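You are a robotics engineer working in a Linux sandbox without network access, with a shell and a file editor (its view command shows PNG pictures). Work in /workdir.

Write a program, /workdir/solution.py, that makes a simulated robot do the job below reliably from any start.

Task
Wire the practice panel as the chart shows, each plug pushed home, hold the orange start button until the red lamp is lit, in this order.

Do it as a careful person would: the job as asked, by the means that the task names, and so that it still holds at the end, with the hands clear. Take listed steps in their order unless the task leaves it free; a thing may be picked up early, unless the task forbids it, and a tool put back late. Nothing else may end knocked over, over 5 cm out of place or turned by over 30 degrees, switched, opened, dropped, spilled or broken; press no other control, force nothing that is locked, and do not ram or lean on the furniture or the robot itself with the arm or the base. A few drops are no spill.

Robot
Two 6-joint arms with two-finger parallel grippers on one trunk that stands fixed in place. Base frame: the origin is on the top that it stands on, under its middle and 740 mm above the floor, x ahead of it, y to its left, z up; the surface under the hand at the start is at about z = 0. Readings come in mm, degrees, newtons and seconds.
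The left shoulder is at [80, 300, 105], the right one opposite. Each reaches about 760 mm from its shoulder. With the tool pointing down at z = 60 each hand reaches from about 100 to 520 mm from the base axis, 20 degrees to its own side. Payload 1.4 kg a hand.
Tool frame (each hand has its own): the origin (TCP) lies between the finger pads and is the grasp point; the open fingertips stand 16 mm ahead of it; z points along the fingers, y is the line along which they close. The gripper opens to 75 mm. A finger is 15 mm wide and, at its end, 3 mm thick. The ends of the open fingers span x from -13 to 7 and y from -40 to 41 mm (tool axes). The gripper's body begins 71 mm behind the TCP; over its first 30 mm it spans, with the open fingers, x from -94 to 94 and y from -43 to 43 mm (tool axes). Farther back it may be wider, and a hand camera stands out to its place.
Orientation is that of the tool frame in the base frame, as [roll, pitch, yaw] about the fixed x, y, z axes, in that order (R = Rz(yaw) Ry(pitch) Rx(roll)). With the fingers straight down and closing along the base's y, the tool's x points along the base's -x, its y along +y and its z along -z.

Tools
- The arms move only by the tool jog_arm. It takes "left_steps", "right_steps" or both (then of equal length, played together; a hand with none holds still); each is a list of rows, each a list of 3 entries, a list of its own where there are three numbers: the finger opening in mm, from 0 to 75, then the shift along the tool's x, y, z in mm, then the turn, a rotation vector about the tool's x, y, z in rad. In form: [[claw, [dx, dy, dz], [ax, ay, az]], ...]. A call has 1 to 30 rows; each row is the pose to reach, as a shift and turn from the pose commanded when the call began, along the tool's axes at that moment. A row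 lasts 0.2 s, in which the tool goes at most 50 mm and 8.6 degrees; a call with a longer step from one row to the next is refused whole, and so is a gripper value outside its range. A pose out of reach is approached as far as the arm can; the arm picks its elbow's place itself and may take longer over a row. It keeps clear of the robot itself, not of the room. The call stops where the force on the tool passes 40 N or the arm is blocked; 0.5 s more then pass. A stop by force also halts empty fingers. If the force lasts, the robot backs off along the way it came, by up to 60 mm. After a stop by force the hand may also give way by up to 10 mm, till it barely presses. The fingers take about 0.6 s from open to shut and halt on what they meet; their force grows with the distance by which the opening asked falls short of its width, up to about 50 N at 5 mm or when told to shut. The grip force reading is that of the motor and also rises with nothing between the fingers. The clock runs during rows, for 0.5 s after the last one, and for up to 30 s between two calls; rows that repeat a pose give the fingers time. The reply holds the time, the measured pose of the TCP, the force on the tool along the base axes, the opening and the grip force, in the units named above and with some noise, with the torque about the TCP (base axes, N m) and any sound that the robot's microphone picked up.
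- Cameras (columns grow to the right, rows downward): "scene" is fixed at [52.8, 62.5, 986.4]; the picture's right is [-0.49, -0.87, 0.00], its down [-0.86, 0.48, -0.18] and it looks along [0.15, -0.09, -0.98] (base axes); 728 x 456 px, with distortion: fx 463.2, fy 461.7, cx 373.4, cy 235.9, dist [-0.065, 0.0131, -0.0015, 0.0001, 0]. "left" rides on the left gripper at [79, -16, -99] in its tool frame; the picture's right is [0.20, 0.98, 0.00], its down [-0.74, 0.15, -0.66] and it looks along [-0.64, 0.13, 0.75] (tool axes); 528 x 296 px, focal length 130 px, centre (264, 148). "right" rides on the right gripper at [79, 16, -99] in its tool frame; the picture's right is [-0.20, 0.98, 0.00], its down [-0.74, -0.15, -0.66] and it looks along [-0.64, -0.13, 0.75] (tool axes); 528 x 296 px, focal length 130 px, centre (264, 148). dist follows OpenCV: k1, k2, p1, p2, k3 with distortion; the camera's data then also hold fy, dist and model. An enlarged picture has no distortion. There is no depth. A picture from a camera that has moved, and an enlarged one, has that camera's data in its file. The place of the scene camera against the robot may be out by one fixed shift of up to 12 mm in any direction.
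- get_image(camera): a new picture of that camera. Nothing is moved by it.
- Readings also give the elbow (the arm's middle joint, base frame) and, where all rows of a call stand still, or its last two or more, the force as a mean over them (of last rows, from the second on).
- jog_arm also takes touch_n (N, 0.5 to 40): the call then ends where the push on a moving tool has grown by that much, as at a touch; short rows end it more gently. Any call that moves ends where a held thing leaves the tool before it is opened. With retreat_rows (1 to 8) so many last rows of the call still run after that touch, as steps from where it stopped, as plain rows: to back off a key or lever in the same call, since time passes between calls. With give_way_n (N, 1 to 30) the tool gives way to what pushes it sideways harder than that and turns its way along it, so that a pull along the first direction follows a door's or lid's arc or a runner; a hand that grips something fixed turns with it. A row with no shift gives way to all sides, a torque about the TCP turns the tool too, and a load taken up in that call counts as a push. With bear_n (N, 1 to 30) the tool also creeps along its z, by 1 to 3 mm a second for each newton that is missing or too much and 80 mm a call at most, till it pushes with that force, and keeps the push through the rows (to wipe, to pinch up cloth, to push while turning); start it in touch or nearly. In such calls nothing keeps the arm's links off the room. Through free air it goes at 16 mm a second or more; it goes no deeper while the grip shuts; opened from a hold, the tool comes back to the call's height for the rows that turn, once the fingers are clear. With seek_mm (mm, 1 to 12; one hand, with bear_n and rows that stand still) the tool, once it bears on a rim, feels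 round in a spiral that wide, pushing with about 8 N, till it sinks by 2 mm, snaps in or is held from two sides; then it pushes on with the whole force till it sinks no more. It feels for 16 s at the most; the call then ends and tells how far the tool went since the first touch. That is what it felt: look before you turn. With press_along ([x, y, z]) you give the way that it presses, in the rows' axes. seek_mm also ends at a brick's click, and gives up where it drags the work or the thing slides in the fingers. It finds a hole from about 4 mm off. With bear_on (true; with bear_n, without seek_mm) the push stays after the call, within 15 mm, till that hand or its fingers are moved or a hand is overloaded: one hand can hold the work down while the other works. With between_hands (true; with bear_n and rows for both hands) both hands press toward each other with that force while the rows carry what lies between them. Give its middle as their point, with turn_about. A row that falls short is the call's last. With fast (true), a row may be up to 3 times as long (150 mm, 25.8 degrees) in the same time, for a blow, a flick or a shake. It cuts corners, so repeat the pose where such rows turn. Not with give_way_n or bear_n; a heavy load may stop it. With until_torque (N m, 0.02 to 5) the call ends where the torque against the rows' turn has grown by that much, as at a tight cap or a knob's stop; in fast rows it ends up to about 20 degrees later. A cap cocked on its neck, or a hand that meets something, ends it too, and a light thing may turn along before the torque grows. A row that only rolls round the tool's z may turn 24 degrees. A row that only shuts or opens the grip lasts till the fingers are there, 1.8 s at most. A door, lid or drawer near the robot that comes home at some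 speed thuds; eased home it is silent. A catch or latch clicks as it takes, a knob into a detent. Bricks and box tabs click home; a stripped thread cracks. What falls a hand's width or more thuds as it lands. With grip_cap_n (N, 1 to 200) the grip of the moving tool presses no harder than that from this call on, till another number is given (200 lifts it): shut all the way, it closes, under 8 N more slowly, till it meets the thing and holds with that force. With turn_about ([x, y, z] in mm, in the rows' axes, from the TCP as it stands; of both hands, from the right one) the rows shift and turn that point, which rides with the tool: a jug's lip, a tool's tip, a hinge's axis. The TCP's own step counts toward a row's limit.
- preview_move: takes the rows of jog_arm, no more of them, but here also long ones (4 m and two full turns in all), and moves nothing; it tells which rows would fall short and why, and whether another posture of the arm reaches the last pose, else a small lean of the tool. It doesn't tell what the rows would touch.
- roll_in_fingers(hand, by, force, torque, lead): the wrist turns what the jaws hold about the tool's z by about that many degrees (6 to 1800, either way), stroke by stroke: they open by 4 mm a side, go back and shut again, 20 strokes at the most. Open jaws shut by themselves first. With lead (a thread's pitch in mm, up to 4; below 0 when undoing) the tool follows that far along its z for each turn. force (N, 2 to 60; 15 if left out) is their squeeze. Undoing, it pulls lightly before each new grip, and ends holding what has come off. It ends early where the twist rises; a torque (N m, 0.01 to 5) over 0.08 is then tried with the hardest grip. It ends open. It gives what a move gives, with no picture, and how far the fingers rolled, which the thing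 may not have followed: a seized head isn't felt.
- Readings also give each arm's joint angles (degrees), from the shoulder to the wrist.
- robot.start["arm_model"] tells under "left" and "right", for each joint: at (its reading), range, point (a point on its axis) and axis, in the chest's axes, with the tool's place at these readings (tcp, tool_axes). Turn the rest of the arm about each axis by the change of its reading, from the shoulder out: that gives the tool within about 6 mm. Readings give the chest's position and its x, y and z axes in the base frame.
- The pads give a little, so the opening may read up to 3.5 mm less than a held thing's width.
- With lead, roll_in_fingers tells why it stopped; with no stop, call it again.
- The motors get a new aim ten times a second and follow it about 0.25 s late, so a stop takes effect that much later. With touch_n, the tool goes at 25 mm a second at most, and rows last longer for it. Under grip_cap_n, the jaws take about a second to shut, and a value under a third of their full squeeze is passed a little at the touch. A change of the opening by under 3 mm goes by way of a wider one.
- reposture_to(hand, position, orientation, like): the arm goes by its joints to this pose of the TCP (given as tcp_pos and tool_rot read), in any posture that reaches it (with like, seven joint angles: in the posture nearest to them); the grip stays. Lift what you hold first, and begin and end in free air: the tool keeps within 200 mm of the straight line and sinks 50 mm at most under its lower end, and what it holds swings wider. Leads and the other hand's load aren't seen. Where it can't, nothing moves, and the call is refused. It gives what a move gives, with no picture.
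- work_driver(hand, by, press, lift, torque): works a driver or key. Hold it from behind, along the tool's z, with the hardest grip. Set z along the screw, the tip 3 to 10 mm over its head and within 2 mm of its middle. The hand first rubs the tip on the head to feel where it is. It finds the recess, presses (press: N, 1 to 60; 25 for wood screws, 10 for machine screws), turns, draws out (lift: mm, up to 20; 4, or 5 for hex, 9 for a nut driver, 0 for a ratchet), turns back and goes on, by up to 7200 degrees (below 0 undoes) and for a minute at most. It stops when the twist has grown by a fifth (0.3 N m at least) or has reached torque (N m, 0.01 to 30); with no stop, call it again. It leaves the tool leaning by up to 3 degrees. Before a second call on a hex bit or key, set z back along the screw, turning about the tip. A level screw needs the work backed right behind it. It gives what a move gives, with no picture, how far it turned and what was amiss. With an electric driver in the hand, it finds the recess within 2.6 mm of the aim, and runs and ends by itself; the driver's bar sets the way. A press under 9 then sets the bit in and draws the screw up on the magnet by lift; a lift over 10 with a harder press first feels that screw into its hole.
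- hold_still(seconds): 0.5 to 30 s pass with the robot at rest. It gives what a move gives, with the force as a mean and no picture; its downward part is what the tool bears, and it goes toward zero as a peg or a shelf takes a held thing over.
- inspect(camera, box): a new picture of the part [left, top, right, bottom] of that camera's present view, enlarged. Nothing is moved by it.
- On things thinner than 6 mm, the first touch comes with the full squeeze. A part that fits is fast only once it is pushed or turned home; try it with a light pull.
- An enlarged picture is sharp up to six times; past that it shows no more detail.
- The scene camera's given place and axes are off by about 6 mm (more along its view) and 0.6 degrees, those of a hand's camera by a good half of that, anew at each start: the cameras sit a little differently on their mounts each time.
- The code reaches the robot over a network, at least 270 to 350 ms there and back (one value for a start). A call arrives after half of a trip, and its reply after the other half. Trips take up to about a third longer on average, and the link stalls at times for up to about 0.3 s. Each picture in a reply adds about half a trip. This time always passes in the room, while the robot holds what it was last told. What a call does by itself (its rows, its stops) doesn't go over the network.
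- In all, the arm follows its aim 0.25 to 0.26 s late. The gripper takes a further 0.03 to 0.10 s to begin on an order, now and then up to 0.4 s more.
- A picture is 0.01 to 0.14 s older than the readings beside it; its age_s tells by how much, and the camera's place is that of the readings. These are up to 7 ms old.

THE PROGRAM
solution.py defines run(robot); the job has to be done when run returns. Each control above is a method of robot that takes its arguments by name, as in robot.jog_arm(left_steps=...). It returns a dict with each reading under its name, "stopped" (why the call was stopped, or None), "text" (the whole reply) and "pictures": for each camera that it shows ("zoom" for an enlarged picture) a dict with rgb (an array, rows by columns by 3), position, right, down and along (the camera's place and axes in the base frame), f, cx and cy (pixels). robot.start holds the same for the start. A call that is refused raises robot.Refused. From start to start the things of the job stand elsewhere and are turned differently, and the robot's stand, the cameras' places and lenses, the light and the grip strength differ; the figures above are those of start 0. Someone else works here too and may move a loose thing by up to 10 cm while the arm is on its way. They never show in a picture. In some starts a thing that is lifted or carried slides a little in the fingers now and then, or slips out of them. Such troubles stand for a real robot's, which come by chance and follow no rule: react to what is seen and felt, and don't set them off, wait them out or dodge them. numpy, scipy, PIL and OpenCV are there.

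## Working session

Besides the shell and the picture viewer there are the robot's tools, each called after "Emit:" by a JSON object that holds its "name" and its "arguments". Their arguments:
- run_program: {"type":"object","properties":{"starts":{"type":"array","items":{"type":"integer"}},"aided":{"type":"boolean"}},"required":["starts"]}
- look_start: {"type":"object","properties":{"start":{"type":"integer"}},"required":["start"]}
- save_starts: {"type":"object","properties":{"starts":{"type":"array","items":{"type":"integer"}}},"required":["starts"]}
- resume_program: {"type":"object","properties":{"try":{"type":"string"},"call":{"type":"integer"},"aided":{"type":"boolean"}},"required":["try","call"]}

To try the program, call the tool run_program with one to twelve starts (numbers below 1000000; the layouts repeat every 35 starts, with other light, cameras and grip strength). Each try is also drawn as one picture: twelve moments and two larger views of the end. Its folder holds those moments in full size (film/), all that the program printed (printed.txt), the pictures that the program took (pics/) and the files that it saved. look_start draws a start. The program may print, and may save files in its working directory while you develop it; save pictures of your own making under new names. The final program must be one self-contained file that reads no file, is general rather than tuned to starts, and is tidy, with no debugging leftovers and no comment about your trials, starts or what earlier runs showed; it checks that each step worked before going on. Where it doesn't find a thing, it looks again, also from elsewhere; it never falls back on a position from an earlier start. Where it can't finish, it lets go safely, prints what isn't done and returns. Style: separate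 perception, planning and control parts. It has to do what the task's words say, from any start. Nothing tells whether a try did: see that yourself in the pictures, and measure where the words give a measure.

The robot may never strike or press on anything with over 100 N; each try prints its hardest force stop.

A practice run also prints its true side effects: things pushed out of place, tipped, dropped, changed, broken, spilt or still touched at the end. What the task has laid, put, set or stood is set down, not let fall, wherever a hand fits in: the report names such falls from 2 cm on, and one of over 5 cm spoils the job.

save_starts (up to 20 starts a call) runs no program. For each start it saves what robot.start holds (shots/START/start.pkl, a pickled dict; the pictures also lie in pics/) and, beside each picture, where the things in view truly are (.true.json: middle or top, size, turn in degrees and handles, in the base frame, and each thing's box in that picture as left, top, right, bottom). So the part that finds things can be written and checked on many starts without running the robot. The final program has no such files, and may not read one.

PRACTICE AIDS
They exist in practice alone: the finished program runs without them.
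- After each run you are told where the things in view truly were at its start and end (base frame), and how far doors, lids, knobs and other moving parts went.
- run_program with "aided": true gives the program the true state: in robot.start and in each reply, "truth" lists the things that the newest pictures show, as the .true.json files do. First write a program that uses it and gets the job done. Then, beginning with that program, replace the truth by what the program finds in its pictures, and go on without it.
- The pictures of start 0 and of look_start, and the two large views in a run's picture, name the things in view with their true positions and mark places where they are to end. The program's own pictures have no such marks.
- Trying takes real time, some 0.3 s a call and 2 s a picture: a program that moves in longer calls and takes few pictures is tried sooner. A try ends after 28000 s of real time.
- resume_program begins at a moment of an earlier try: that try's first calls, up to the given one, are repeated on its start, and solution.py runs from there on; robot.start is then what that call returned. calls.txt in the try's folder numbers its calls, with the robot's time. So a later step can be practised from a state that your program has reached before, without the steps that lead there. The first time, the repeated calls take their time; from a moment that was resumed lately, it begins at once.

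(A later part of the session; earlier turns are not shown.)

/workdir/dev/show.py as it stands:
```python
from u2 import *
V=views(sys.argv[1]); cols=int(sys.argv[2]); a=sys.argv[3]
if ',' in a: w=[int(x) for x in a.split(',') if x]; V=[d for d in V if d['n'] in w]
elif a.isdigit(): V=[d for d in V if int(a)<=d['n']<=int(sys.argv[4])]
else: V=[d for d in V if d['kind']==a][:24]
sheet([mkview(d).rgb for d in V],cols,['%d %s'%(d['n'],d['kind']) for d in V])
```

```bash
cd /workdir && cut -c1-210 runs/021_start8/printed.txt | head -190
```

```text
[6 14s]   learn [ 2.6  1.7  1.4 -2.   7.4 -6.5]
left [-0.3  0.4  0.3  2.1 -0.4  0.9  0.6 -0.4  0.   5.   1.3  0. ] [[ 76.7 -14.1 -97.2]
 [ 76.7 -14.1 -97.2]]
[19 45s]   learn [-2.7 -1.8  0.2 -2.8 -4.3 -4.7]
[21 50s]   learn [-0.2  0.7 -0.1 -0.3 -0.7 -3.2]
right [-0.1  0.2  0.7  0.1  1.1 -1.1 -0.8 -1.  -0.  -1.9 -2.   0.2] [[  80.8   15.  -100.3]
 [  80.8   15.1 -100.2]]
[29 71s] SEARCH yellow [[19.0, 213.0, 6.0, -158.0], [0.0, 257.0, 6.0, -158.0], [0.0, 256.0, 6.0, -157.0], [19.0, 212.0, 6.0, -157.0]] true [[-0.0, 256.0, 6.0, -157.0, -0.0], [18.0, 212.0, 6.0, -157.0, -0.0]]
[29 71s] PLAN left FUSE 2 [ 17.6 211.9   6. ] angle 66.0
[31 77s]   lying [  14.   214.3    7.2 -157.     0.2] others 3 true [[-0.0, 256.0, 6.0, -157.0, -0.0], [18.0, 212.0, 6.0, -157.0, -0.0]]
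[33 80s]   lying [  14.3  215.6    8.1 -156.6   -1. ] others 2 true [[-0.0, 256.0, 6.0, -157.0, -0.0], [18.0, 212.0, 6.0, -157.0, -0.0]]
[35 85s]   pressed: short by [-1.  -0.6 10.4] at [ 36.4 225.   19.3] F [-0.9  0.3  0.2]
[38 89s]   held ang 68.1 back 21.5 off [0.2 0.1] yaw -0.3 b0.81 p0.62 gap 11.2
[43 104s]   pressed: short by [ 8.2 -1.6  2. ] at [ 84.6 125.9  75.9] F [ 4.4 -0.8  0.3]
[44 105s]   pressed: short by [ 9.4 -1.9  3.2] at [ 81.7 125.6  77.1] F [ 3.9 -2.   0.8]
[45 107s]   pressed: short by [10.2 -1.7  4.3] at [ 78.6 125.8  78.2] F [ 4.2 -0.7  0.9]
[46 109s]   pressed: short by [11.  -2.1  4.4] at [ 75.3 125.4  78.3] F [ 3.7 -0.2  0. ]
[47 110s]   pressed: short by [12.3 -1.6  5.3] at [ 72.7 125.9  79.2] F [4.7 0.2 0.8]
[48 112s]   pressed: short by [ 3.9 -0.9  2.5] at [ 72.5 125.   81.7] F [ 1.8 -0.9 -0.4]
[52 118s]   held ang 12.1 back 21.4 off [0.6 0.7] yaw 0.3 b0.59 p0.76 gap 11.1
[52 118s] pivoted [ 83.8 125.8 129.1] [[8.0, 268.0, 6.0, 138.0, -0.0], [98.0, 123.0, 96.0, -180.0, 79.0]]
[54 124s]   socket off [ 13.2 -10.2  24.6] lean 17.0 ang -4.0 back 30.3 off [0.3 0.5] yaw 1.8 b0.51 p0.56
[56 127s]   learn [-0.3 -0.3 -0.4  0.3 -2.6  0.1]
[56 127s]   held None gap 11.1
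[56 127s] SETBACK the yellow plug and socket FUSE 2 are not both in view
[61 137s] SEARCH yellow [[-38.0, 66.0, 58.0, 146.0], [8.0, 258.0, 6.0, 127.0], [-39.0, 66.0, 58.0, 146.0], [8.0, 258.0, 6.0, 126.0]] true [[8.0, 258.0, 6.0, 127.0, -0.0], [-40.0, 66.0, 58.0, 151.0, 7.0]]
[61 137s] PLAN right FUSE 2 [-39.9  65.8  58. ] angle 59.6
[63 145s]   lying [-40.5  66.8  58.3 143.5   1.1] others 2 true [[8.0, 258.0, 6.0, 127.0, -0.0], [-40.0, 66.0, 58.0, 151.0, 7.0]]
[65 149s]   lying [-41.4  65.6  58.8 142.4   0.4] others 0 true [[8.0, 258.0, 6.0, 127.0, -0.0], [-40.0, 66.0, 58.0, 151.0, 7.0]]
[68 155s]   pressed: short by [ 1.3  0.  10.5] at [-20.2  50.4  70.6] F [-0.5 -0.8 -1.1]
[71 160s]   held ang 62.9 back 23.2 off [0.2 0.3] yaw 1.0 b0.80 p0.79 gap 11.1
[77 179s]   pressed: short by [ 1.5 13.   1.7] at [-46.7 154.3  75.6] F [0.9 6.7 1. ]
[78 181s]   pressed: short by [ 1.8 12.8  3.2] at [-46.3 150.1  77. ] F [1.3 5.2 0.8]
[79 183s]   pressed: short by [ 1.4 15.2  3.7] at [-46.7 148.6  77.5] F [0.4 4.9 1.3]
[80 185s]   pressed: short by [-0.8  4.1 -0.5] at [-47.5 148.6  77. ] F [ 1.1  2.1 -0.7]
[84 191s]   held ang 29.3 back 23.5 off [ 0.3 -0.1] yaw -0.3 b0.73 p0.79 gap 11.0
[84 191s] pivoted [-45.  160.4 130.5] [[-2.0, 277.0, 6.0, -143.0, -0.0], [-45.0, 168.0, 97.0, -45.0, 87.0]]
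[86 194s]   learn [-0.5 -0.2  0.3 -3.1  1.  -0.6]
[86 194s]   socket off [-3.7  1.8 26.4] lean 1.0 ang 29.0 back 22.9 off [ 0.3 -0.2] yaw -0.3 b0.67 p0.89
[90 200s]   socket off [ 2.2 -0.9  8.1] lean 0.3 ang 28.9 back 22.9 off [ 0.2 -0. ] yaw -0.0 b0.84 p0.68
[94 205s]   socket off [ 2.3 -1.2  1.7] lean 0.9 ang 28.2 back 23.1 off [ 0.2 -0.1] yaw -0.1 b0.70 p0.68
[98 210s]   socket off [-0.3  0.7  3.2] lean 1.6 ang 27.5 back 23.3 off [ 0.3 -0.1] yaw -0.3 b0.79 p0.74
[99 214s]   pressed: short by [0.8 1.3 5.8] at [-51.3  71.6  98.4] F [0.5 1.1 5.2]
[100 214s]   socket off [ 1.7  2.5 -5.4] lean 3.0 ang 26.8 back 23.2 off [ 0.1 -0. ] yaw -0.1 b0.75 p0.60
[101 232s]   ! ['the right tool went since the first touch: [-0.4, -1.1, -5.6]']
[102 232s]   socket off [  1.6   2.4 -12.8] lean 4.2 ang 27.2 back 23.2 off [ 0.1 -0.1] yaw -0.3 b0.72 p0.15
[104 234s]   socket off [  1.3   2.  -12.9] lean 2.7 ang 27.6 back 23.5 off [ 0.1 -0.1] yaw -0.2 b0.79 p0.15
[108 240s]   socket off [-2.3 -2.2  2.6] lean 1.1 ang 28.7 back 23.1 off [ 0.2 -0.1] yaw -0.1 b0.73 p0.60
[112 245s]   socket off [-1.5 -0.4  2.9] lean 0.6 ang 29.4 back 22.9 off [ 0.2 -0. ] yaw 0.2 b0.82 p0.79
[116 250s]   socket off [ 1.1 -0.3  3.4] lean 1.3 ang 28.3 back 23.2 off [ 0.3 -0. ] yaw -0.2 b0.76 p0.79
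[120 255s]   socket off [ 0.4 -0.3  3.2] lean 1.7 ang 27.8 back 23.2 off [ 0.2 -0. ] yaw -0.1 b0.73 p0.58
[121 258s]   pressed: short by [0.5 2.  6.4] at [-50.3  71.1  98.9] F [0.4 0.2 4.4]
[122 258s]   socket off [ 1.7  2.5 -5.2] lean 2.9 ang 27.1 back 23.3 off [ 0.2 -0.1] yaw -0.2 b0.79 p0.65
[123 276s]   ! ['the right tool went since the first touch: [-0.4, -1.1, -5.9]']
[124 276s]   socket off [  1.6   2.3 -13.1] lean 4.1 ang 27.4 back 23.7 off [ 0.1 -0.1] yaw -0.5 b0.81 p0.00
[126 279s]   socket off [  1.4   1.9 -12.8] lean 2.6 ang 27.9 back 23.4 off [ 0.1 -0.1] yaw -0.5 b0.79 p0.05
[130 284s]   socket off [ 0.1 -0.9  2.3] lean 1.9 ang 28.2 back 23.1 off [ 0.2 -0. ] yaw -0.1 b0.76 p0.74
[134 289s]   socket off [-1.4 -1.5  3.2] lean 1.1 ang 29.1 back 23.0 off [ 0.2 -0. ] yaw 0.1 b0.78 p0.74
[138 294s]   socket off [ 0.2 -0.9  1.5] lean 0.1 ang 29.7 back 22.7 off [ 0.2 -0.2] yaw -0.3 b0.78 p0.58
[141 298s]   socket off [0.9 0.1 3.6] lean 1.0 ang 28.8 back 22.9 off [0.2 0.1] yaw 0.1 b0.75 p0.74
[142 301s]   pressed: short by [-0.7  1.3  7.3] at [-50.9  71.3  99.9] F [ 0.2 -0.2  3.2]
[143 301s]   socket off [ 1.5  2.3 -4.7] lean 2.5 ang 27.6 back 23.2 off [ 0.2 -0.1] yaw -0.2 b0.77 p0.63
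[144 320s]   ! ['the right tool went since the first touch: [-0.3, -0.8, -5.9]']
[145 320s]   socket off [  1.5   2.1 -12.3] lean 3.3 ang 27.9 back 23.4 off [ 0.1 -0.1] yaw -0.5 b0.77 p0.20
[147 322s]   socket off [  1.4   2.  -12.1] lean 2.7 ang 27.9 back 23.2 off [ 0.1 -0. ] yaw -0.3 b0.73 p0.16
[151 328s]   socket off [-1.3 -1.1  2.1] lean 2.5 ang 27.9 back 23.3 off [ 0.3 -0.1] yaw -0.4 b0.87 p0.68
[155 333s]   socket off [-1.   0.9  5.3] lean 2.2 ang 28.6 back 23.2 off [ 0.2 -0. ] yaw -0.1 b0.75 p0.63
[158 336s]   socket off [-1.1  0.3  2.5] lean 2.3 ang 28.4 back 23.2 off [ 0.3 -0. ] yaw -0.2 b0.82 p0.79
[162 341s]   socket off [0.7 0.7 4.8] lean 2.2 ang 28.6 back 23.2 off [ 0.3 -0.1] yaw -0.2 b0.67 p0.84
[163 345s]   pressed: short by [0.2 1.2 5.1] at [-50.2  70.7  99. ] F [-0.1 -0.4  4.2]
[164 345s]   socket off [ 1.8  2.5 -4.9] lean 3.4 ang 27.7 back 23.4 off [ 0.3 -0.1] yaw -0.3 b0.85 p0.50
[165 348s]   ! ['the right tool went since the first touch: [-0.3, -0.4, -5.2]']
[166 348s]   socket off [  1.4   2.1 -11.5] lean 3.7 ang 27.8 back 23.2 off [ 0.1 -0. ] yaw -0.2 b0.79 p0.15
[168 351s]   socket off [0.9 1.2 5.4] lean 2.0 ang 29.1 back 22.9 off [ 0.1 -0.1] yaw -0.2 b0.65 p0.79
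[172 356s]   socket off [-0.7 -0.1  2.6] lean 2.6 ang 28.6 back 23.2 off [ 0.3 -0. ] yaw -0.1 b0.77 p0.63
[173 359s]   pressed: short by [0.8 1.7 6.3] at [-51.1  70.   98. ] F [1.3 0.5 4.4]
[174 359s]   socket off [ 1.7  2.6 -5.1] lean 4.5 ang 27.4 back 23.1 off [0.2 0. ] yaw -0.0 b0.73 p0.40
[175 367s]   ! ['the right tool went since the first touch: [-0.9, -0.5, -6.8]', 'heard: snap']
[176 367s]   socket off [  1.7   2.5 -17.1] lean 5.4 ang 27.5 back 23.3 off [ 0.2 -0.1] yaw -0.3 b0.66 p0.00
[178 372s] INSERTED FUSE 2 [[4.0, 271.0, 6.0, -128.0, -0.0], [-48.0, 76.0, 55.0, -75.0, 89.0]]
[181 378s] SEARCH yellow [[14.0, 283.0, 7.0, 52.0], [14.0, 283.0, 6.0, 52.0]] true [[4.0, 271.0, 6.0, -128.0, -0.0], [-48.0, 76.0, 55.0, -75.0, 89.0]]
[181 378s] PLAN left START 13 [  4.1 270.7   6. ] angle 66.0
[183 385s]   lying [ 10.3 285.9   7.8  52.1   1.3] others 0 true [[4.0, 271.0, 6.0, -128.0, -0.0], [-48.0, 76.0, 55.0, -75.0, 89.0]]
[186 394s]   lying [ 13.1 285.1   8.   51.2   0. ] others 2 true [[4.0, 271.0, 6.0, -128.0, -0.0], [-48.0, 76.0, 55.0, -75.0, 89.0]]
[188 397s]   lying [ 13.1 286.4   9.6  52.2   0. ] others 1 true [[4.0, 271.0, 6.0, -128.0, -0.0], [-48.0, 76.0, 55.0, -75.0, 89.0]]
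[190 402s]   pressed: short by [-1.  -0.3  7.7] at [ -2.7 267.1  18.7] F [-1.2 -1.2  0.9]
[193 406s]   held ang 76.1 back 22.9 off [ 0.1 -0.1] yaw -0.7 b0.70 p0.86 gap 11.2
[198 423s]   pressed: short by [12.6 -1.8  4. ] at [ 88.9 125.7  77.9] F [ 3.7 -1.6  0.9]
[199 425s]   pressed: short by [12.3 -2.3  5. ] at [ 84.6 125.2  78.9] F [ 5.3 -1.5  1.6]
[200 427s]   pressed: short by [13.4 -1.7  5.6] at [ 81.8 125.8  79.5] F [ 4.2 -3.3  0.8]
[201 429s]   pressed: short by [14.4 -2.   5.9] at [ 78.7 125.5  79.8] F [ 3.6 -0.2  1. ]
[202 430s]   pressed: short by [15.2 -1.5  6.3] at [ 75.6 126.   80.2] F [ 5.  -0.5  0.9]
[203 432s]   pressed: short by [5.2 2.1 1.5] at [ 76.8 128.1  81.7] F [ 1.5 -2.  -1. ]
[207 438s]   held ang 22.4 back 22.7 off [0.5 0.6] yaw 0.3 b0.60 p0.95 gap 11.3
[207 438s] pivoted [ 88.5 130.8 127.6] [[102.0, 128.0, 94.0, 1.0, 87.0], [-48.0, 76.0, 55.0, -76.0, 90.0]]
[209 443s]   socket off [ 0.7 -0.3 35.1] lean 1.7 ang 21.4 back 21.8 off [0.3 1. ] yaw 0.5 b0.49 p0.53
[211 446s]   socket off [-1.9  1.  11. ] lean 4.0 ang 25.8 back 19.7 off [0.3 0.7] yaw 0.4 b0.54 p0.60
[215 451s]   socket off [ 0.7 -1.8  5.1] lean 2.4 ang 24.4 back 20.1 off [0.4 0.8] yaw 0.5 b0.54 p0.60
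[219 457s]   held None gap 11.3
[219 457s] SETBACK the yellow plug and socket START 13 are not both in view
[220 459s]   ! ['left hand out of reach, approached as far as the arm can: row 1 (row 1']
[224 467s] SEARCH yellow [[14.0, -27.0, 58.0, 145.0], [14.0, -28.0, 58.0, 146.0]] true [[14.0, -38.0, 58.0, -125.0, 8.0], [-48.0, 76.0, 55.0, -76.0, 90.0]]
[224 467s] PLAN left START 13 [ 14.5 -38.5  57.9] angle 60.3
[226 474s]   lying [ 12.8 -28.4  58.  143.1   0. ] others 1 true [[14.0, -38.0, 58.0, -125.0, 8.0], [-48.0, 76.0, 55.0, -76.0, 90.0]]
[226 474s] SETBACK the left hand cannot take the yellow plug where it lies
[231 484s] SEARCH green [[14.0, -244.0, 6.0, 180.0], [13.0, -196.0, 6.0, -180.0], [13.0, -244.0, 6.0, 179.0], [13.0, -196.0, 6.0, -180.0]] true [[12.0, -196.0, 6.0, -180.0, -0.0], [12.0, -244.0, 6.0, -180.0, -0
[231 484s] PLAN right RUN X1 [  12. -196.    6.] angle 74.0
[233 490s]   lying [   9.  -197.6    5.3 -179.9   -0.9] others 3 true [[12.0, -196.0, 6.0, -180.0, -0.0], [12.0, -244.0, 6.0, -180.0, -0.0]]
[235 494s]   lying [   9.3 -197.8    5.  -179.9    0.3] others 1 true [[12.0, -196.0, 6.0, -180.0, -0.0], [12.0, -244.0, 6.0, -180.0, -0.0]]
[238 500s]   pressed: short by [ 0.2  0.2 13.5] at [  33.6 -197.6   20. ] F [-0.6  0.  -0.2]
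[241 504s]   held ang 73.6 back 22.8 off [ 0.4 -0.1] yaw -0.2 b0.74 p0.95 gap 11.3
[246 518s]   pressed: short by [10.4  0.8  2.1] at [  86.7 -126.7   76. ] F [3.8 0.7 0.5]
[247 520s]   pressed: short by [11.1  1.3  3.5] at [  83.4 -126.2   77.4] F [3.4 0.4 0.3]
[248 522s]   pressed: short by [11.   1.   4.5] at [  79.4 -126.5   78.4] F [ 4.5  0.9 -0.1]
[249 524s]   pressed: short by [11.8  1.5  4.8] at [  76.2 -126.    78.7] F [3.6 1.6 0.1]
[250 525s]   pressed: short by [12.9  1.5  5.3] at [  73.2 -126.    79.2] F [5.1 0.6 0.9]
[251 527s]   pressed: short by [4.2 1.2 1.2] at [  73.4 -124.8   80.4] F [ 1.7  1.2 -1.9]
[255 533s]   held None gap 11.4
[255 533s] pivoted [  84.7 -124.8  128.8] [[99.0, -122.0, 95.0, 179.0, 77.0], [12.0, -244.0, 6.0, -180.0, -0.0]]
[257 538s]   held None gap 11.4
[257 538s] SETBACK the green plug and socket RUN X1 are not both in view
[262 547s] SEARCH green [[13.0, -244.0, 6.0, -178.0], [8.0, -86.0, 58.0, 155.0], [13.0, -243.0, 6.0, -179.0], [8.0, -87.0, 58.0, 155.0]] true [[6.0, -87.0, 58.0, 162.0, 6.0], [12.0, -243.0, 6.0, -178.0, -0.0]]
[262 547s] PLAN right RUN X1 [  12.  -243.3    6. ] angle 74.0
[264 552s]   lying [   8.9 -245.7    5.7 -177.9   -0.8] others 3 true [[6.0, -87.0, 58.0, 162.0, 6.0], [12.0, -243.0, 6.0, -178.0, -0.0]]
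[266 556s]   lying [   9.7 -247.5    5.6 -178.4   -0.6] others 0 true [[6.0, -87.0, 58.0, 162.0, 6.0], [12.0, -243.0, 6.0, -178.0, -0.0]]
[268 560s]   pressed: short by [-0.   0.3 17.3] at [  33.8 -246.5   24.1] F [-0.8 -0.6 -0.2]
[271 564s]   held ang 58.8 back 23.8 off [ 0.4 -0.4] yaw -1.6 b0.48 p0.78 gap 11.0
[276 578s]   pressed: short by [10.6  0.8  2. ] at [  86.9 -126.7   75.9] F [3.  0.9 1.2]
[277 580s]   pressed: short by [9.1 1.1 2.5] at [  81.5 -126.4   76.4] F [3.2 1.3 0.7]
[278 581s]   pressed: short by [8.3 0.4 2.3] at [  76.6 -127.1   76.2] F [ 1.5  0.2 -1.2]
[279 583s]   pressed: short by [10.5  1.1  2.6] at [  74.8 -126.4   76.5] F [ 3.1  2.1 -0.5]
[280 585s]   pressed: short by [ 4.8 -0.9  0.1] at [  75.6 -127.3   76.6] F [3.5 1.7 0.7]
[284 590s]   held None gap 11.1
[284 590s] pivoted [  88.4 -129.1  123.2] [[31.0, -109.0, 59.0, -149.0, 2.0], [103.0, -126.0, 87.0, 179.0, 88.0]]
[286 595s]   held None gap 11.1
[286 595s] SETBACK the green plug and socket RUN X1 are not both in view
[291 604s] SEARCH green [[-12.0, -39.0, 58.0, -178.0], [34.0, -108.0, 58.0, -148.0], [-12.0, -39.0, 58.0, -178.0], [34.0, -108.0, 58.0, -147.0]] true [[33.0, -108.0, 59.0, -148.0, -0.0], [-6.0, -32.0, 60.0, 79.
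[291 604s] PLAN left RUN X1 [ -5.6 -31.8  59.9] angle 75.0
[293 612s]   lying [-16.4 -42.7  54.9 170.2   2.5] others 0 true [[33.0, -108.0, 59.0, -148.0, -0.0], [-6.0, -32.0, 60.0, 79.0, 23.0]]
[294 617s]   ! ['left hand out of reach, approached as far as the arm can: row 12 (row ']
[295 617s]   lying [-10.9 -38.3  57.3 178.3   3.7] others 2 true [[33.0, -108.0, 59.0, -148.0, -0.0], [-6.0, -32.0, 60.0, 79.0, 23.0]]
[298 624s]   lying [ -13.3  -38.3   59.3 -179.9    3.8] others 1 true [[33.0, -108.0, 59.0, -148.0, -0.0], [-6.0, -32.0, 60.0, 79.0, 23.0]]
[302 632s]   pressed: short by [ 1.6  1.5 21.4] at [ 11.3 -35.3  83.6] F [0.1 0.1 0. ]
[305 636s]   held ang 60.0 back 29.7 off [0.8 0.1] yaw 0.6 b0.73 p0.91 gap 11.0
[311 654s]   pressed: short by [  0.  -14.2   4.9] at [ -12.  -155.6   78.8] F [ 1.  -4.9  0.5]
[312 656s]   pressed: short by [ -0.1 -11.6   5.2] at [ -12.1 -148.9   79.1] F [ 1.  -5.1  1.1]
[313 658s]   pressed: short by [  0.1 -13.7   4.7] at [ -11.9 -147.    78.6] F [ 1.9 -4.1  0.3]
[314 660s]   pressed: short by [-1.1 -5.4  0.3] at [ -13.  -148.4   78.9] F [ 2.6 -2.9  0.4]
[318 666s]   held ang 23.7 back 31.1 off [0.3 0.2] yaw 0.4 b0.74 p0.78 gap 10.7
[318 666s] pivoted [  -9.8 -163.8  135.6] [[28.0, -79.0, 58.0, 123.0, 7.0], [-9.0, -173.0, 95.0, 0.0, 88.0]]
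[320 669s]   socket off [-4.2 -1.5 24.8] lean 0.8 ang 23.3 back 30.9 off [0.3 0.2] yaw 0.7 b0.62 p0.61
[324 675s]   socket off [1.3 1.7 9.4] lean 1.3 ang 24.6 back 30.8 off [0.5 0.1] yaw 0.5 b0.68 p0.58
[328 680s]   socket off [ 1.1 -0.1  1.7] lean 1.0 ang 22.2 back 31.2 off [0.3 0.2] yaw 0.5 b0.58 p0.83
[332 686s]   socket off [-1.   0.3  2.5] lean 0.9 ang 22.0 back 31.4 off [0.3 0.1] yaw 0.7 b0.58 p0.78
[336 691s]   socket off [-2.1  0.3  5.2] lean 0.3 ang 23.2 back 31.0 off [0.4 0.2] yaw 0.6 b0.62 p0.72
[340 696s]   socket off [-1.3 -0.3  2.3] lean 0.7 ang 23.2 back 30.9 off [0.3 0.2] yaw 0.2 b0.64 p0.61
[344 704s]   pressed: short by [ 1.1 -1.4  4.9] at [ -9.2 -72.3 106.7] F [ 1.5 -2.9  5.5]
[345 704s]   socket off [ 1.6 -1.7 -5.3] lean 0.5 ang 23.6 back 30.9 off [0.4 0.2] yaw 0.6 b0.62 p0.56
[346 722s]   ! ['the left tool went since the first touch: [0.6, 0.3, -5.1]']
[347 722s]   socket off [  1.7  -2.3 -11.1] lean 1.1 ang 23.0 back 31.3 off [0.3 0.2] yaw 0.7 b0.61 p0.33
[349 726s]   socket off [  1.6  -2.  -11.3] lean 1.6 ang 23.1 back 31.5 off [0.4 0.2] yaw 0.7 b0.65 p0.12
[353 732s]   socket off [-1.1 -0.   2.8] lean 1.2 ang 22.3 back 31.1 off [0.4 0.2] yaw 0.7 b0.59 p0.67
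[357 737s]   socket off [-0.8  0.9  5.7] lean 1.6 ang 23.0 back 30.8 off [0.4 0.2] yaw 0.6 b0.61 p0.89
[361 742s]   socket off [ 1.2 -1.2  1.7] lean 1.5 ang 22.9 back 30.8 off [0.4 0.2] yaw 0.4 b0.67 p0.83
[365 748s]   socket off [ 1.9 -1.7  4.2] lean 1.0 ang 22.3 back 31.1 off [0.4 0.1] yaw 0.6 b0.62 p0.89
[369 753s]   socket off [0.2 1.4 0.6] lean 0.8 ang 21.4 back 31.4 off [0.4 0.2] yaw 0.7 b0.61 p0.39
[373 761s]   pressed: short by [ 1.2 -3.   7.2] at [ -8.7 -72.1 107.4] F [ 0.7 -2.   5. ]
[374 761s]   socket off [ 1.7 -2.5 -4.8] lean 1.3 ang 21.8 back 31.2 off [0.3 0.2] yaw 0.5 b0.68 p0.44
[375 779s]   ! ['the left tool went since the first touch: [0.4, 0.4, -5.4]']
[376 779s]   socket off [  1.5  -2.6 -11.3] lean 1.9 ang 22.0 back 31.5 off [0.4 0.3] yaw 0.5 b0.73 p0.39
[378 782s]   socket off [  1.3  -2.1 -11. ] lean 1.6 ang 22.2 back 31.2 off [0.4 0.3] yaw 0.6 b0.70 p0.22
[382 788s]   socket off [-0.9  2.   2.3] lean 1.2 ang 21.1 back 31.3 off [0.3 0.1] yaw 0.9 b0.57 p0.67
[386 793s]   socket off [ 0.3 -0.7  4.4] lean 1.3 ang 21.5 back 31.2 off [0.4 0.2] yaw 0.7 b0.60 p0.89
[387 796s]   pressed: short by [ 1.  -1.3  5.4] at [ -7.7 -71.8 107.8] F [ 1.  -1.6  4.2]
[388 796s]   socket off [ 1.5 -1.8 -4.9] lean 1.0 ang 22.2 back 30.9 off [0.3 0.2] yaw 0.7 b0.61 p0.56
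[389 814s]   ! ['the left tool went since the first touch: [0.4, 0.4, -5.0]']
[390 814s]   socket off [  1.7  -1.9 -11.4] lean 1.3 ang 22.0 back 31.6 off [0.3 0.2] yaw 1.1 b0.59 p0.39
[392 817s]   socket off [  1.6  -2.2 -11.4] lean 2.1 ang 21.6 back 31.6 off [0.4 0.2] yaw 0.8 b0.71 p0.28
[396 823s]   socket off [-0.7  1.2  1. ] lean 2.0 ang 21.4 back 31.1 off [0.4 0.2] yaw 0.8 b0.72 p0.39
[400 828s]   socket off [ 1.  -1.4  4.2] lean 1.6 ang 20.6 back 31.4 off [0.5 0.2] yaw 0.6 b0.76 p0.89
[404 833s]   socket off [-0.2  1.9  2.6] lean 3.0 ang 22.3 back 30.8 off [0.5 0.2] yaw 0.7 b0.71 p0.89
[408 838s]   socket off [ 1.8 -0.6  7.3] lean 2.6 ang 22.3 back 30.8 off [0.5 0.2] yaw 0.6 b0.67 p0.72
[412 843s]   socket off [ 0.1 -0.3  1.6] lean 1.5 ang 20.4 back 31.4 off [0.4 0.2] yaw 0.6 b0.71 p0.78
[413 847s]   pressed: short by [ 0.6 -1.4  8.3] at [ -7.8 -72.  108.3] F [ 2.2 -1.9  4.1]
[414 847s]   socket off [ 0.7 -1.1 -3.9] lean 2.2 ang 22.8 back 30.8 off [0.5 0.3] yaw 0.4 b0.57 p0.50
[415 865s]   ! ['the left tool went since the first touch: [0.5, 1.0, -5.4]']
[416 865s]   socket off [  1.2  -1.8 -10.9] lean 1.9 ang 21.7 back 31.1 off [0.4 0.3] yaw 0.7 b0.63 p0.17
[418 868s]   socket off [  1.   -1.7 -11.1] lean 2.8 ang 21.7 back 31.3 off [0.4 0.2] yaw 0.5 b0.70 p0.17
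[422 873s]   socket off [ 3.5 -4.  11.7] lean 1.7 ang 21.5 back 30.8 off [0.4 0.2] yaw 0.7 b0.59 p0.61
[426 878s]   socket off [ 1.  -0.3  8.7] lean 1.4 ang 22.1 back 30.8 off [0.4 0.1] yaw 0.7 b0.68 p0.72
```

View /workdir/runs/021_start8/film.png

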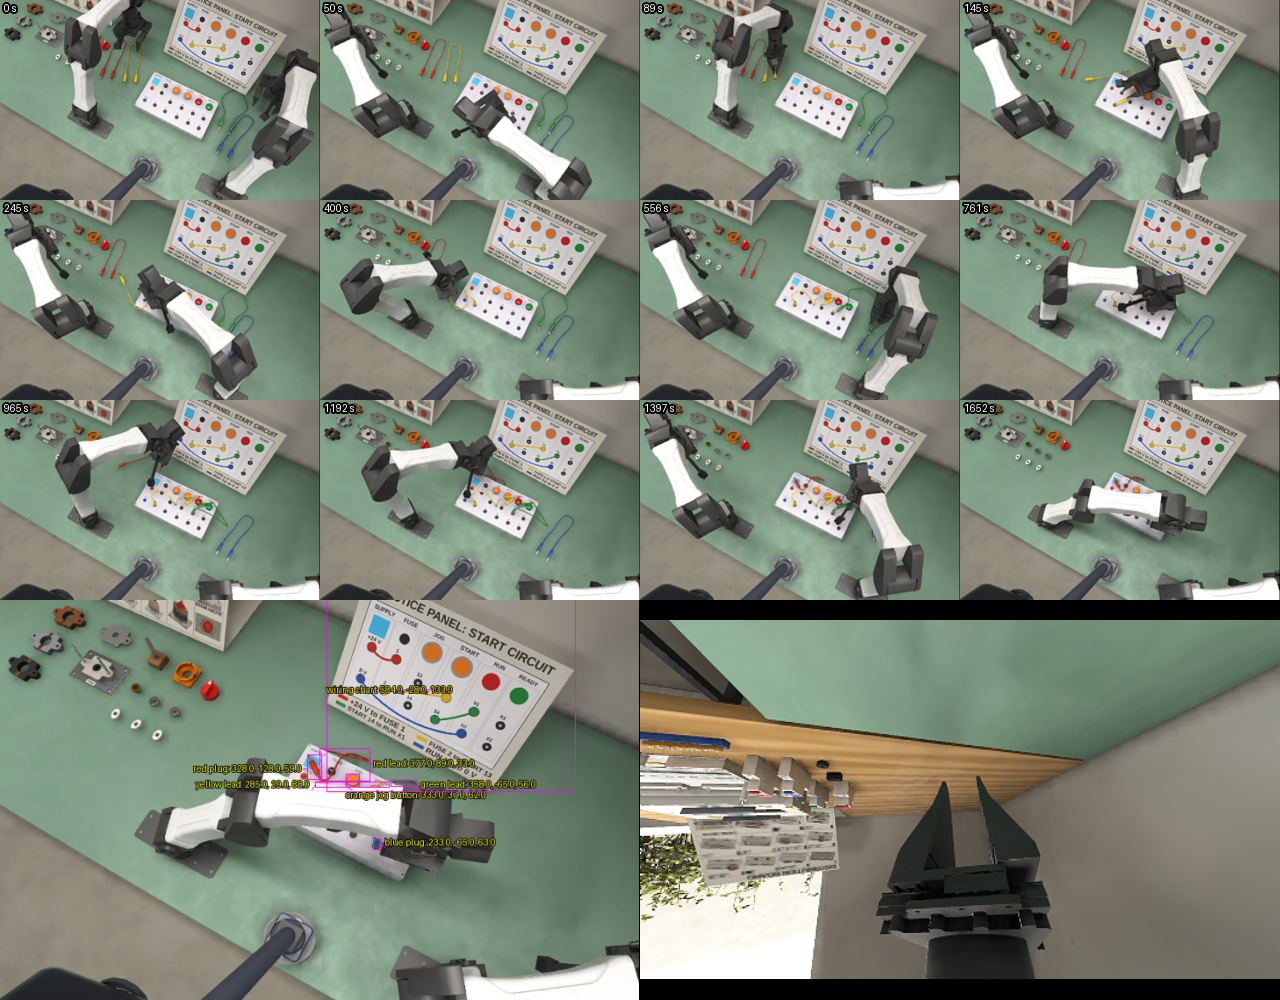

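```bash
cd /workdir && cut -c1-200 runs/021_start8/printed.txt | tail -n +191 | grep -v "socket off\|pressed: short" | head -90; ls -la --time-style=full-iso runs/021_start8 | head -12
```

```text
[441 915s]   ! ['the left tool went since the first touch: [0.5, 0.2, -4.8]']
[443 918s] SETBACK the green plug does not go into socket RUN X1
[448 928s] SEARCH green [[28.0, -82.0, 58.0, 136.0], [27.0, -82.0, 58.0, 137.0]] true [[27.0, -80.0, 58.0, 127.0, 5.0], [-8.0, -75.0, 61.0, 30.0, 89.0]]
[448 928s] PLAN right RUN X1 [ 27.2 -79.6  58.3] angle 85.1
[450 934s]   lying [ 26.5 -83.   56.8 135.9   0.7] others 3 true [[27.0, -80.0, 58.0, 127.0, 5.0], [-8.0, -75.0, 61.0, 30.0, 89.0]]
[450 934s] SETBACK the right hand cannot take the green plug where it lies
[455 943s] SEARCH red [[-11.0, 319.0, 6.0, -169.0], [-20.0, 367.0, 6.0, -169.0], [-20.0, 366.0, 6.0, -168.0], [-11.0, 320.0, 6.0, -171.0]] true [[-21.0, 366.0, 6.0, -169.0, -0.0], [-12.0, 319.0, 6.0, 
[455 943s] PLAN left +24 V [-11.9 319.5   6. ] angle 66.0
[457 949s]   lying [ -16.1  321.6    5.5 -168.8    0. ] others 1 true [[-21.0, 366.0, 6.0, -169.0, -0.0], [-12.0, 319.0, 6.0, -169.0, -0.0]]
[459 952s]   lying [ -15.9  323.5    7.3 -169.1   -0.4] others 1 true [[-21.0, 366.0, 6.0, -169.0, -0.0], [-12.0, 319.0, 6.0, -169.0, -0.0]]
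[464 960s]   held ang 66.3 back 22.1 off [ 0.5 -0. ] yaw -0.5 b0.72 p0.92 gap 11.2
[478 989s]   held None gap 10.9
[478 989s] pivoted [ 85.6 125.9 127.1] [[52.0, 316.0, 6.0, 134.0, -0.0], [100.0, 124.0, 94.0, -180.0, 76.0]]
[488 1006s]   TOUCH ang 8.7 back 19.8 off [-0.  0.] yaw 0.0
[490 1010s]   held None gap 10.9
[490 1010s] SETBACK the red plug and socket +24 V are not both in view
[495 1019s] SEARCH red [[60.0, 308.0, 6.0, 100.0], [-23.0, 114.0, 58.0, -105.0], [-23.0, 114.0, 58.0, -105.0], [60.0, 308.0, 6.0, 100.0]] true [[62.0, 293.0, 6.0, -82.0, -0.0], [-19.0, 129.0, 59.0, 75
[495 1019s] PLAN left +24 V [ 62.1 293.1   6. ] angle 66.0
[497 1024s]   lying [ 56.  309.5   5.8 100.2  -0.5] others 0 true [[62.0, 293.0, 6.0, -82.0, -0.0], [-19.0, 129.0, 59.0, 75.0, -0.0]]
[500 1033s]   lying [ 57.5 311.1   5.6  99.6   0.4] others 0 true [[62.0, 293.0, 6.0, -82.0, -0.0], [-19.0, 129.0, 59.0, 75.0, -0.0]]
[502 1036s]   lying [ 59.6 312.7   6.7  99.7   0.3] others 0 true [[65.0, 293.0, 7.0, -80.0, -0.0], [-18.0, 129.0, 58.0, 76.0, -0.0]]
[507 1045s]   held ang 64.4 back 21.7 off [0.4 0.2] yaw 0.1 b0.78 p0.75 gap 11.1
[521 1075s]   held None gap 10.7
[521 1075s] pivoted [ 87.6 125.6 128.4] [[103.0, 125.0, 95.0, 46.0, 84.0], [64.0, 160.0, 6.0, 20.0, 14.0]]
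[523 1079s]   held None gap 10.7
[523 1079s] SETBACK the red plug and socket +24 V are not both in view
[528 1088s] SEARCH red [[26.0, 125.0, 58.0, 92.0], [26.0, 125.0, 58.0, 92.0]] true [[26.0, 126.0, 59.0, 92.0, -0.0], [54.0, 157.0, 6.0, -5.0, -0.0]]
[528 1088s] PLAN left +24 V [ 25.7 126.   59. ] angle 82.0
[530 1096s]   lying [ 24.4 126.4  57.3  91.7  -0.7] others 1 true [[26.0, 126.0, 59.0, 92.0, -0.0], [54.0, 157.0, 6.0, -5.0, -0.0]]
[532 1099s]   lying [ 25.2 126.1  57.8  91.9  -0.5] others 1 true [[26.0, 126.0, 59.0, 92.0, -0.0], [54.0, 157.0, 6.0, -5.0, -0.0]]
[537 1108s]   held ang 85.0 back 23.8 off [ 0.3 -0. ] yaw -0.7 b0.84 p0.62 gap 11.6
[551 1139s]   held None gap 11.0
[551 1139s] pivoted [ 83.2 128.4 127.6] [[101.0, 127.0, 92.0, 177.0, 77.0], [53.0, 173.0, 6.0, 42.0, 4.0]]
[553 1144s]   held None gap 11.0
[553 1144s] SETBACK the red plug and socket +24 V are not both in view
[558 1153s] SEARCH red [[81.0, 168.0, 6.0, -156.0], [81.0, 168.0, 6.0, -156.0]] true [[95.0, 174.0, 11.0, 19.0, -9.0], [48.0, 160.0, 10.0, 10.0, -8.0]]
[558 1153s] PLAN left +24 V [ 95.5 173.6  11.3] angle -114.1
[560 1159s]   lying [  78.5  167.5    5.5 -153.7   -1.9] others 1 true [[95.0, 174.0, 11.0, 19.0, -9.0], [48.0, 160.0, 10.0, 10.0, -8.0]]
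[562 1164s]   lying [  77.4  169.7    6.6 -155.5   -4.8] others 1 true [[95.0, 174.0, 11.0, 19.0, -9.0], [48.0, 160.0, 10.0, 10.0, -8.0]]
[567 1172s]   held ang 82.6 back 21.6 off [ 0.3 -0.2] yaw -0.5 b0.72 p0.64 gap 11.3
[582 1202s]   held ang 31.1 back 22.3 off [0.5 0.6] yaw 0.6 b0.46 p0.84 gap 11.0
[582 1202s] pivoted [ 91.5 128.  127.2] [[102.0, 126.0, 95.0, 46.0, 86.0], [50.0, 158.0, 7.0, 2.0, -0.0]]
[596 1225s]   TOUCH ang 19.5 back 23.4 off [0. 0.] yaw 0.0
[609 1259s]   ! ['the left tool went since the first touch: [-0.2, -0.4, -1.3]']
[622 1276s]   TOUCH ang 25.4 back 19.6 off [-0.  0.] yaw 0.0
[638 1315s]   ! ['the left tool went since the first touch: [2.3, -1.2, -5.7]']
[666 1351s]   TOUCH ang 27.2 back 19.6 off [0. 0.] yaw 0.0
[667 1354s] SETBACK the red plug does not go into socket +24 V
[672 1361s] SEARCH blue [[-90.0, -280.0, 6.0, 175.0], [-86.0, -232.0, 6.0, 175.0], [-86.0, -233.0, 6.0, 175.0], [-90.0, -280.0, 6.0, 175.0]] true [[-87.0, -232.0, 6.0, 175.0, -0.0], [-91.0, -280.0, 6.
[672 1361s] PLAN right RUN X2 [ -87.  -232.3    6. ] angle 66.0
[674 1367s]   lying [ -90.6 -233.7    5.1  174.8    0.9] others 2 true [[-87.0, -232.0, 6.0, 175.0, -0.0], [-91.0, -280.0, 6.0, 175.0, -0.0]]
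[676 1371s]   lying [ -89.9 -234.3    6.9  174.8   -0.7] others 1 true [[-87.0, -232.0, 6.0, 175.0, -0.0], [-91.0, -280.0, 6.0, 175.0, -0.0]]
[681 1379s]   held ang 65.8 back 24.2 off [ 0.4 -0. ] yaw -0.2 b0.73 p0.88 gap 11.3
[694 1406s]   held None gap 11.2
[694 1406s] pivoted [  88.9 -129.2  124.7] [[102.0, -127.0, 90.0, 179.0, 81.0], [-4.0, -265.0, 6.0, -146.0, -0.0]]
[707 1428s]   TOUCH ang 13.9 back 22.4 off [0. 0.] yaw 0.0
[719 1461s]   ! ['the right tool went since the first touch: [0.5, -0.7, -3.7]']
[728 1473s]   TOUCH ang 13.4 back 21.7 off [0. 0.] yaw 0.0
[747 1515s]   ! ['the right tool went since the first touch: [-0.5, -0.4, -1.6]']
[753 1539s]   ! ['the right tool went since the first touch: [-0.3, -0.3, -0.4]']
[755 1542s] SETBACK the blue plug does not go into socket RUN X2
[760 1550s] SEARCH blue [[-1.0, -256.0, 6.0, -131.0], [-1.0, -256.0, 6.0, -131.0]] true [[-51.0, -75.0, 61.0, -129.0, 86.0], [-1.0, -256.0, 6.0, -131.0, -0.0]]
[760 1550s] PLAN right RUN X2 [  -1.2 -256.     6. ] angle 82.0
[762 1557s]   lying [  -3.3 -258.7    5.7 -131.4   -2. ] others 1 true [[-51.0, -75.0, 61.0, -129.0, 86.0], [-1.0, -256.0, 6.0, -131.0, -0.0]]
[765 1562s]   lying [  -2.8 -258.     6.  -131.5   -0.9] others 0 true [[-51.0, -75.0, 61.0, -129.0, 86.0], [-1.0, -256.0, 6.0, -131.0, -0.0]]
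[770 1570s]   held ang 85.0 back 24.1 off [ 0.4 -0.1] yaw 0.4 b0.82 p0.52 gap 11.0
[783 1599s]   held ang 12.8 back 23.8 off [ 0.6 -0.7] yaw -0.7 b0.68 p0.88 gap 11.4
[783 1599s] pivoted [  88.  -124.8  130.1] [[-51.0, -75.0, 61.0, -129.0, 86.0], [101.0, -123.0, 96.0, -137.0, 75.0]]
[787 1609s]   ! ['heard: snap']
[793 1617s]   learn [ 1.  -0.8 -0.2  2.   2.   5.2]
[796 1623s]   ! ['stopped in row 4 (right hand): the force on the tool passed its limit ']
[796 1623s] SETBACK the right hand met something
[801 1632s] SEARCH blue [[-19.0, -89.0, 58.0, -86.0], [-20.0, -89.0, 58.0, -86.0]] true [[-52.0, -75.0, 55.0, -103.0, 89.0], [-30.0, -82.0, 64.0, -167.0, 38.0]]
[801 1632s] PLAN left RUN X2 [-30.1 -82.4  64.1] angle 36.6
[803 1639s]   lying [-21.7 -93.7  57.8 -74.8   0.6] others 0 true [[-52.0, -75.0, 55.0, -103.0, 89.0], [-30.0, -82.0, 64.0, -167.0, 38.0]]
[805 1645s]   lying [-53.  -72.7  58.7  96.2   1.3] others 1 true [[-52.0, -75.0, 55.0, -103.0, 89.0], [-30.0, -82.0, 64.0, -167.0, 38.0]]
[806 1649s]   ! ['left hand out of reach, approached as far as the arm can: row 6 (row 6']
[807 1649s] SETBACK no blue plug lies under the left hand
Traceback (most recent call last):
  File "solution.py", line 1494, in run
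    w.pick(p,g)
    ~~~~~~^^^^^
  File "solution.py", line 1362, in pick
    plug, grasp = self.approach(plug, grasp)
                  ~~~~~~~~~~~~~^^^^^^^^^^^^^
  File "solution.py", line 1350, in approach
    before, (plug, others) = grasp, self.sight_lying(plug, 130)
                                    ~~~~~~~~~~~~~~~~^^^^^^^^^^^
  File "<string>", line 46, in g
  File "solution.py", line 1311, in sight_lying
total 59676
drwxr-xr-x  4 agent agent     4096 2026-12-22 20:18:26.091906212 +0000 .
drwxr-xr-x 28 agent agent     4096 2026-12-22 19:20:49.219123204 +0000 ..
-rw-r--r--  1 agent agent    16332 1970-01-01 00:00:00.000000000 +0000 calls.txt
drwxr-xr-x  2 agent agent     4096 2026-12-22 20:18:26.027906215 +0000 film
-rw-r--r--  1 agent agent  1587014 1970-01-01 00:00:00.000000000 +0000 film.png
-rw-r--r--  1 agent agent   317566 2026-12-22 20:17:49.851907839 +0000 moves.pkl
drwxr-xr-x  2 agent agent    20480 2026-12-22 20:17:50.615183622 +0000 pics
-rw-r--r--  1 agent agent    38581 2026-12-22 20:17:52.239907732 +0000 printed.txt
-rw-r--r--  1 agent agent    75854 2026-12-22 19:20:49.224214749 +0000 solution.py
-rw-r--r--  1 agent agent 59015276 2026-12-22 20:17:50.627907805 +0000 views.pkl
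```

```bash
cd /workdir/dev && python show.py 021 4 "52,54,56,84,98,100,176,207,219,241,255,257,271,284,318,345"
```

```text
(no output)
```

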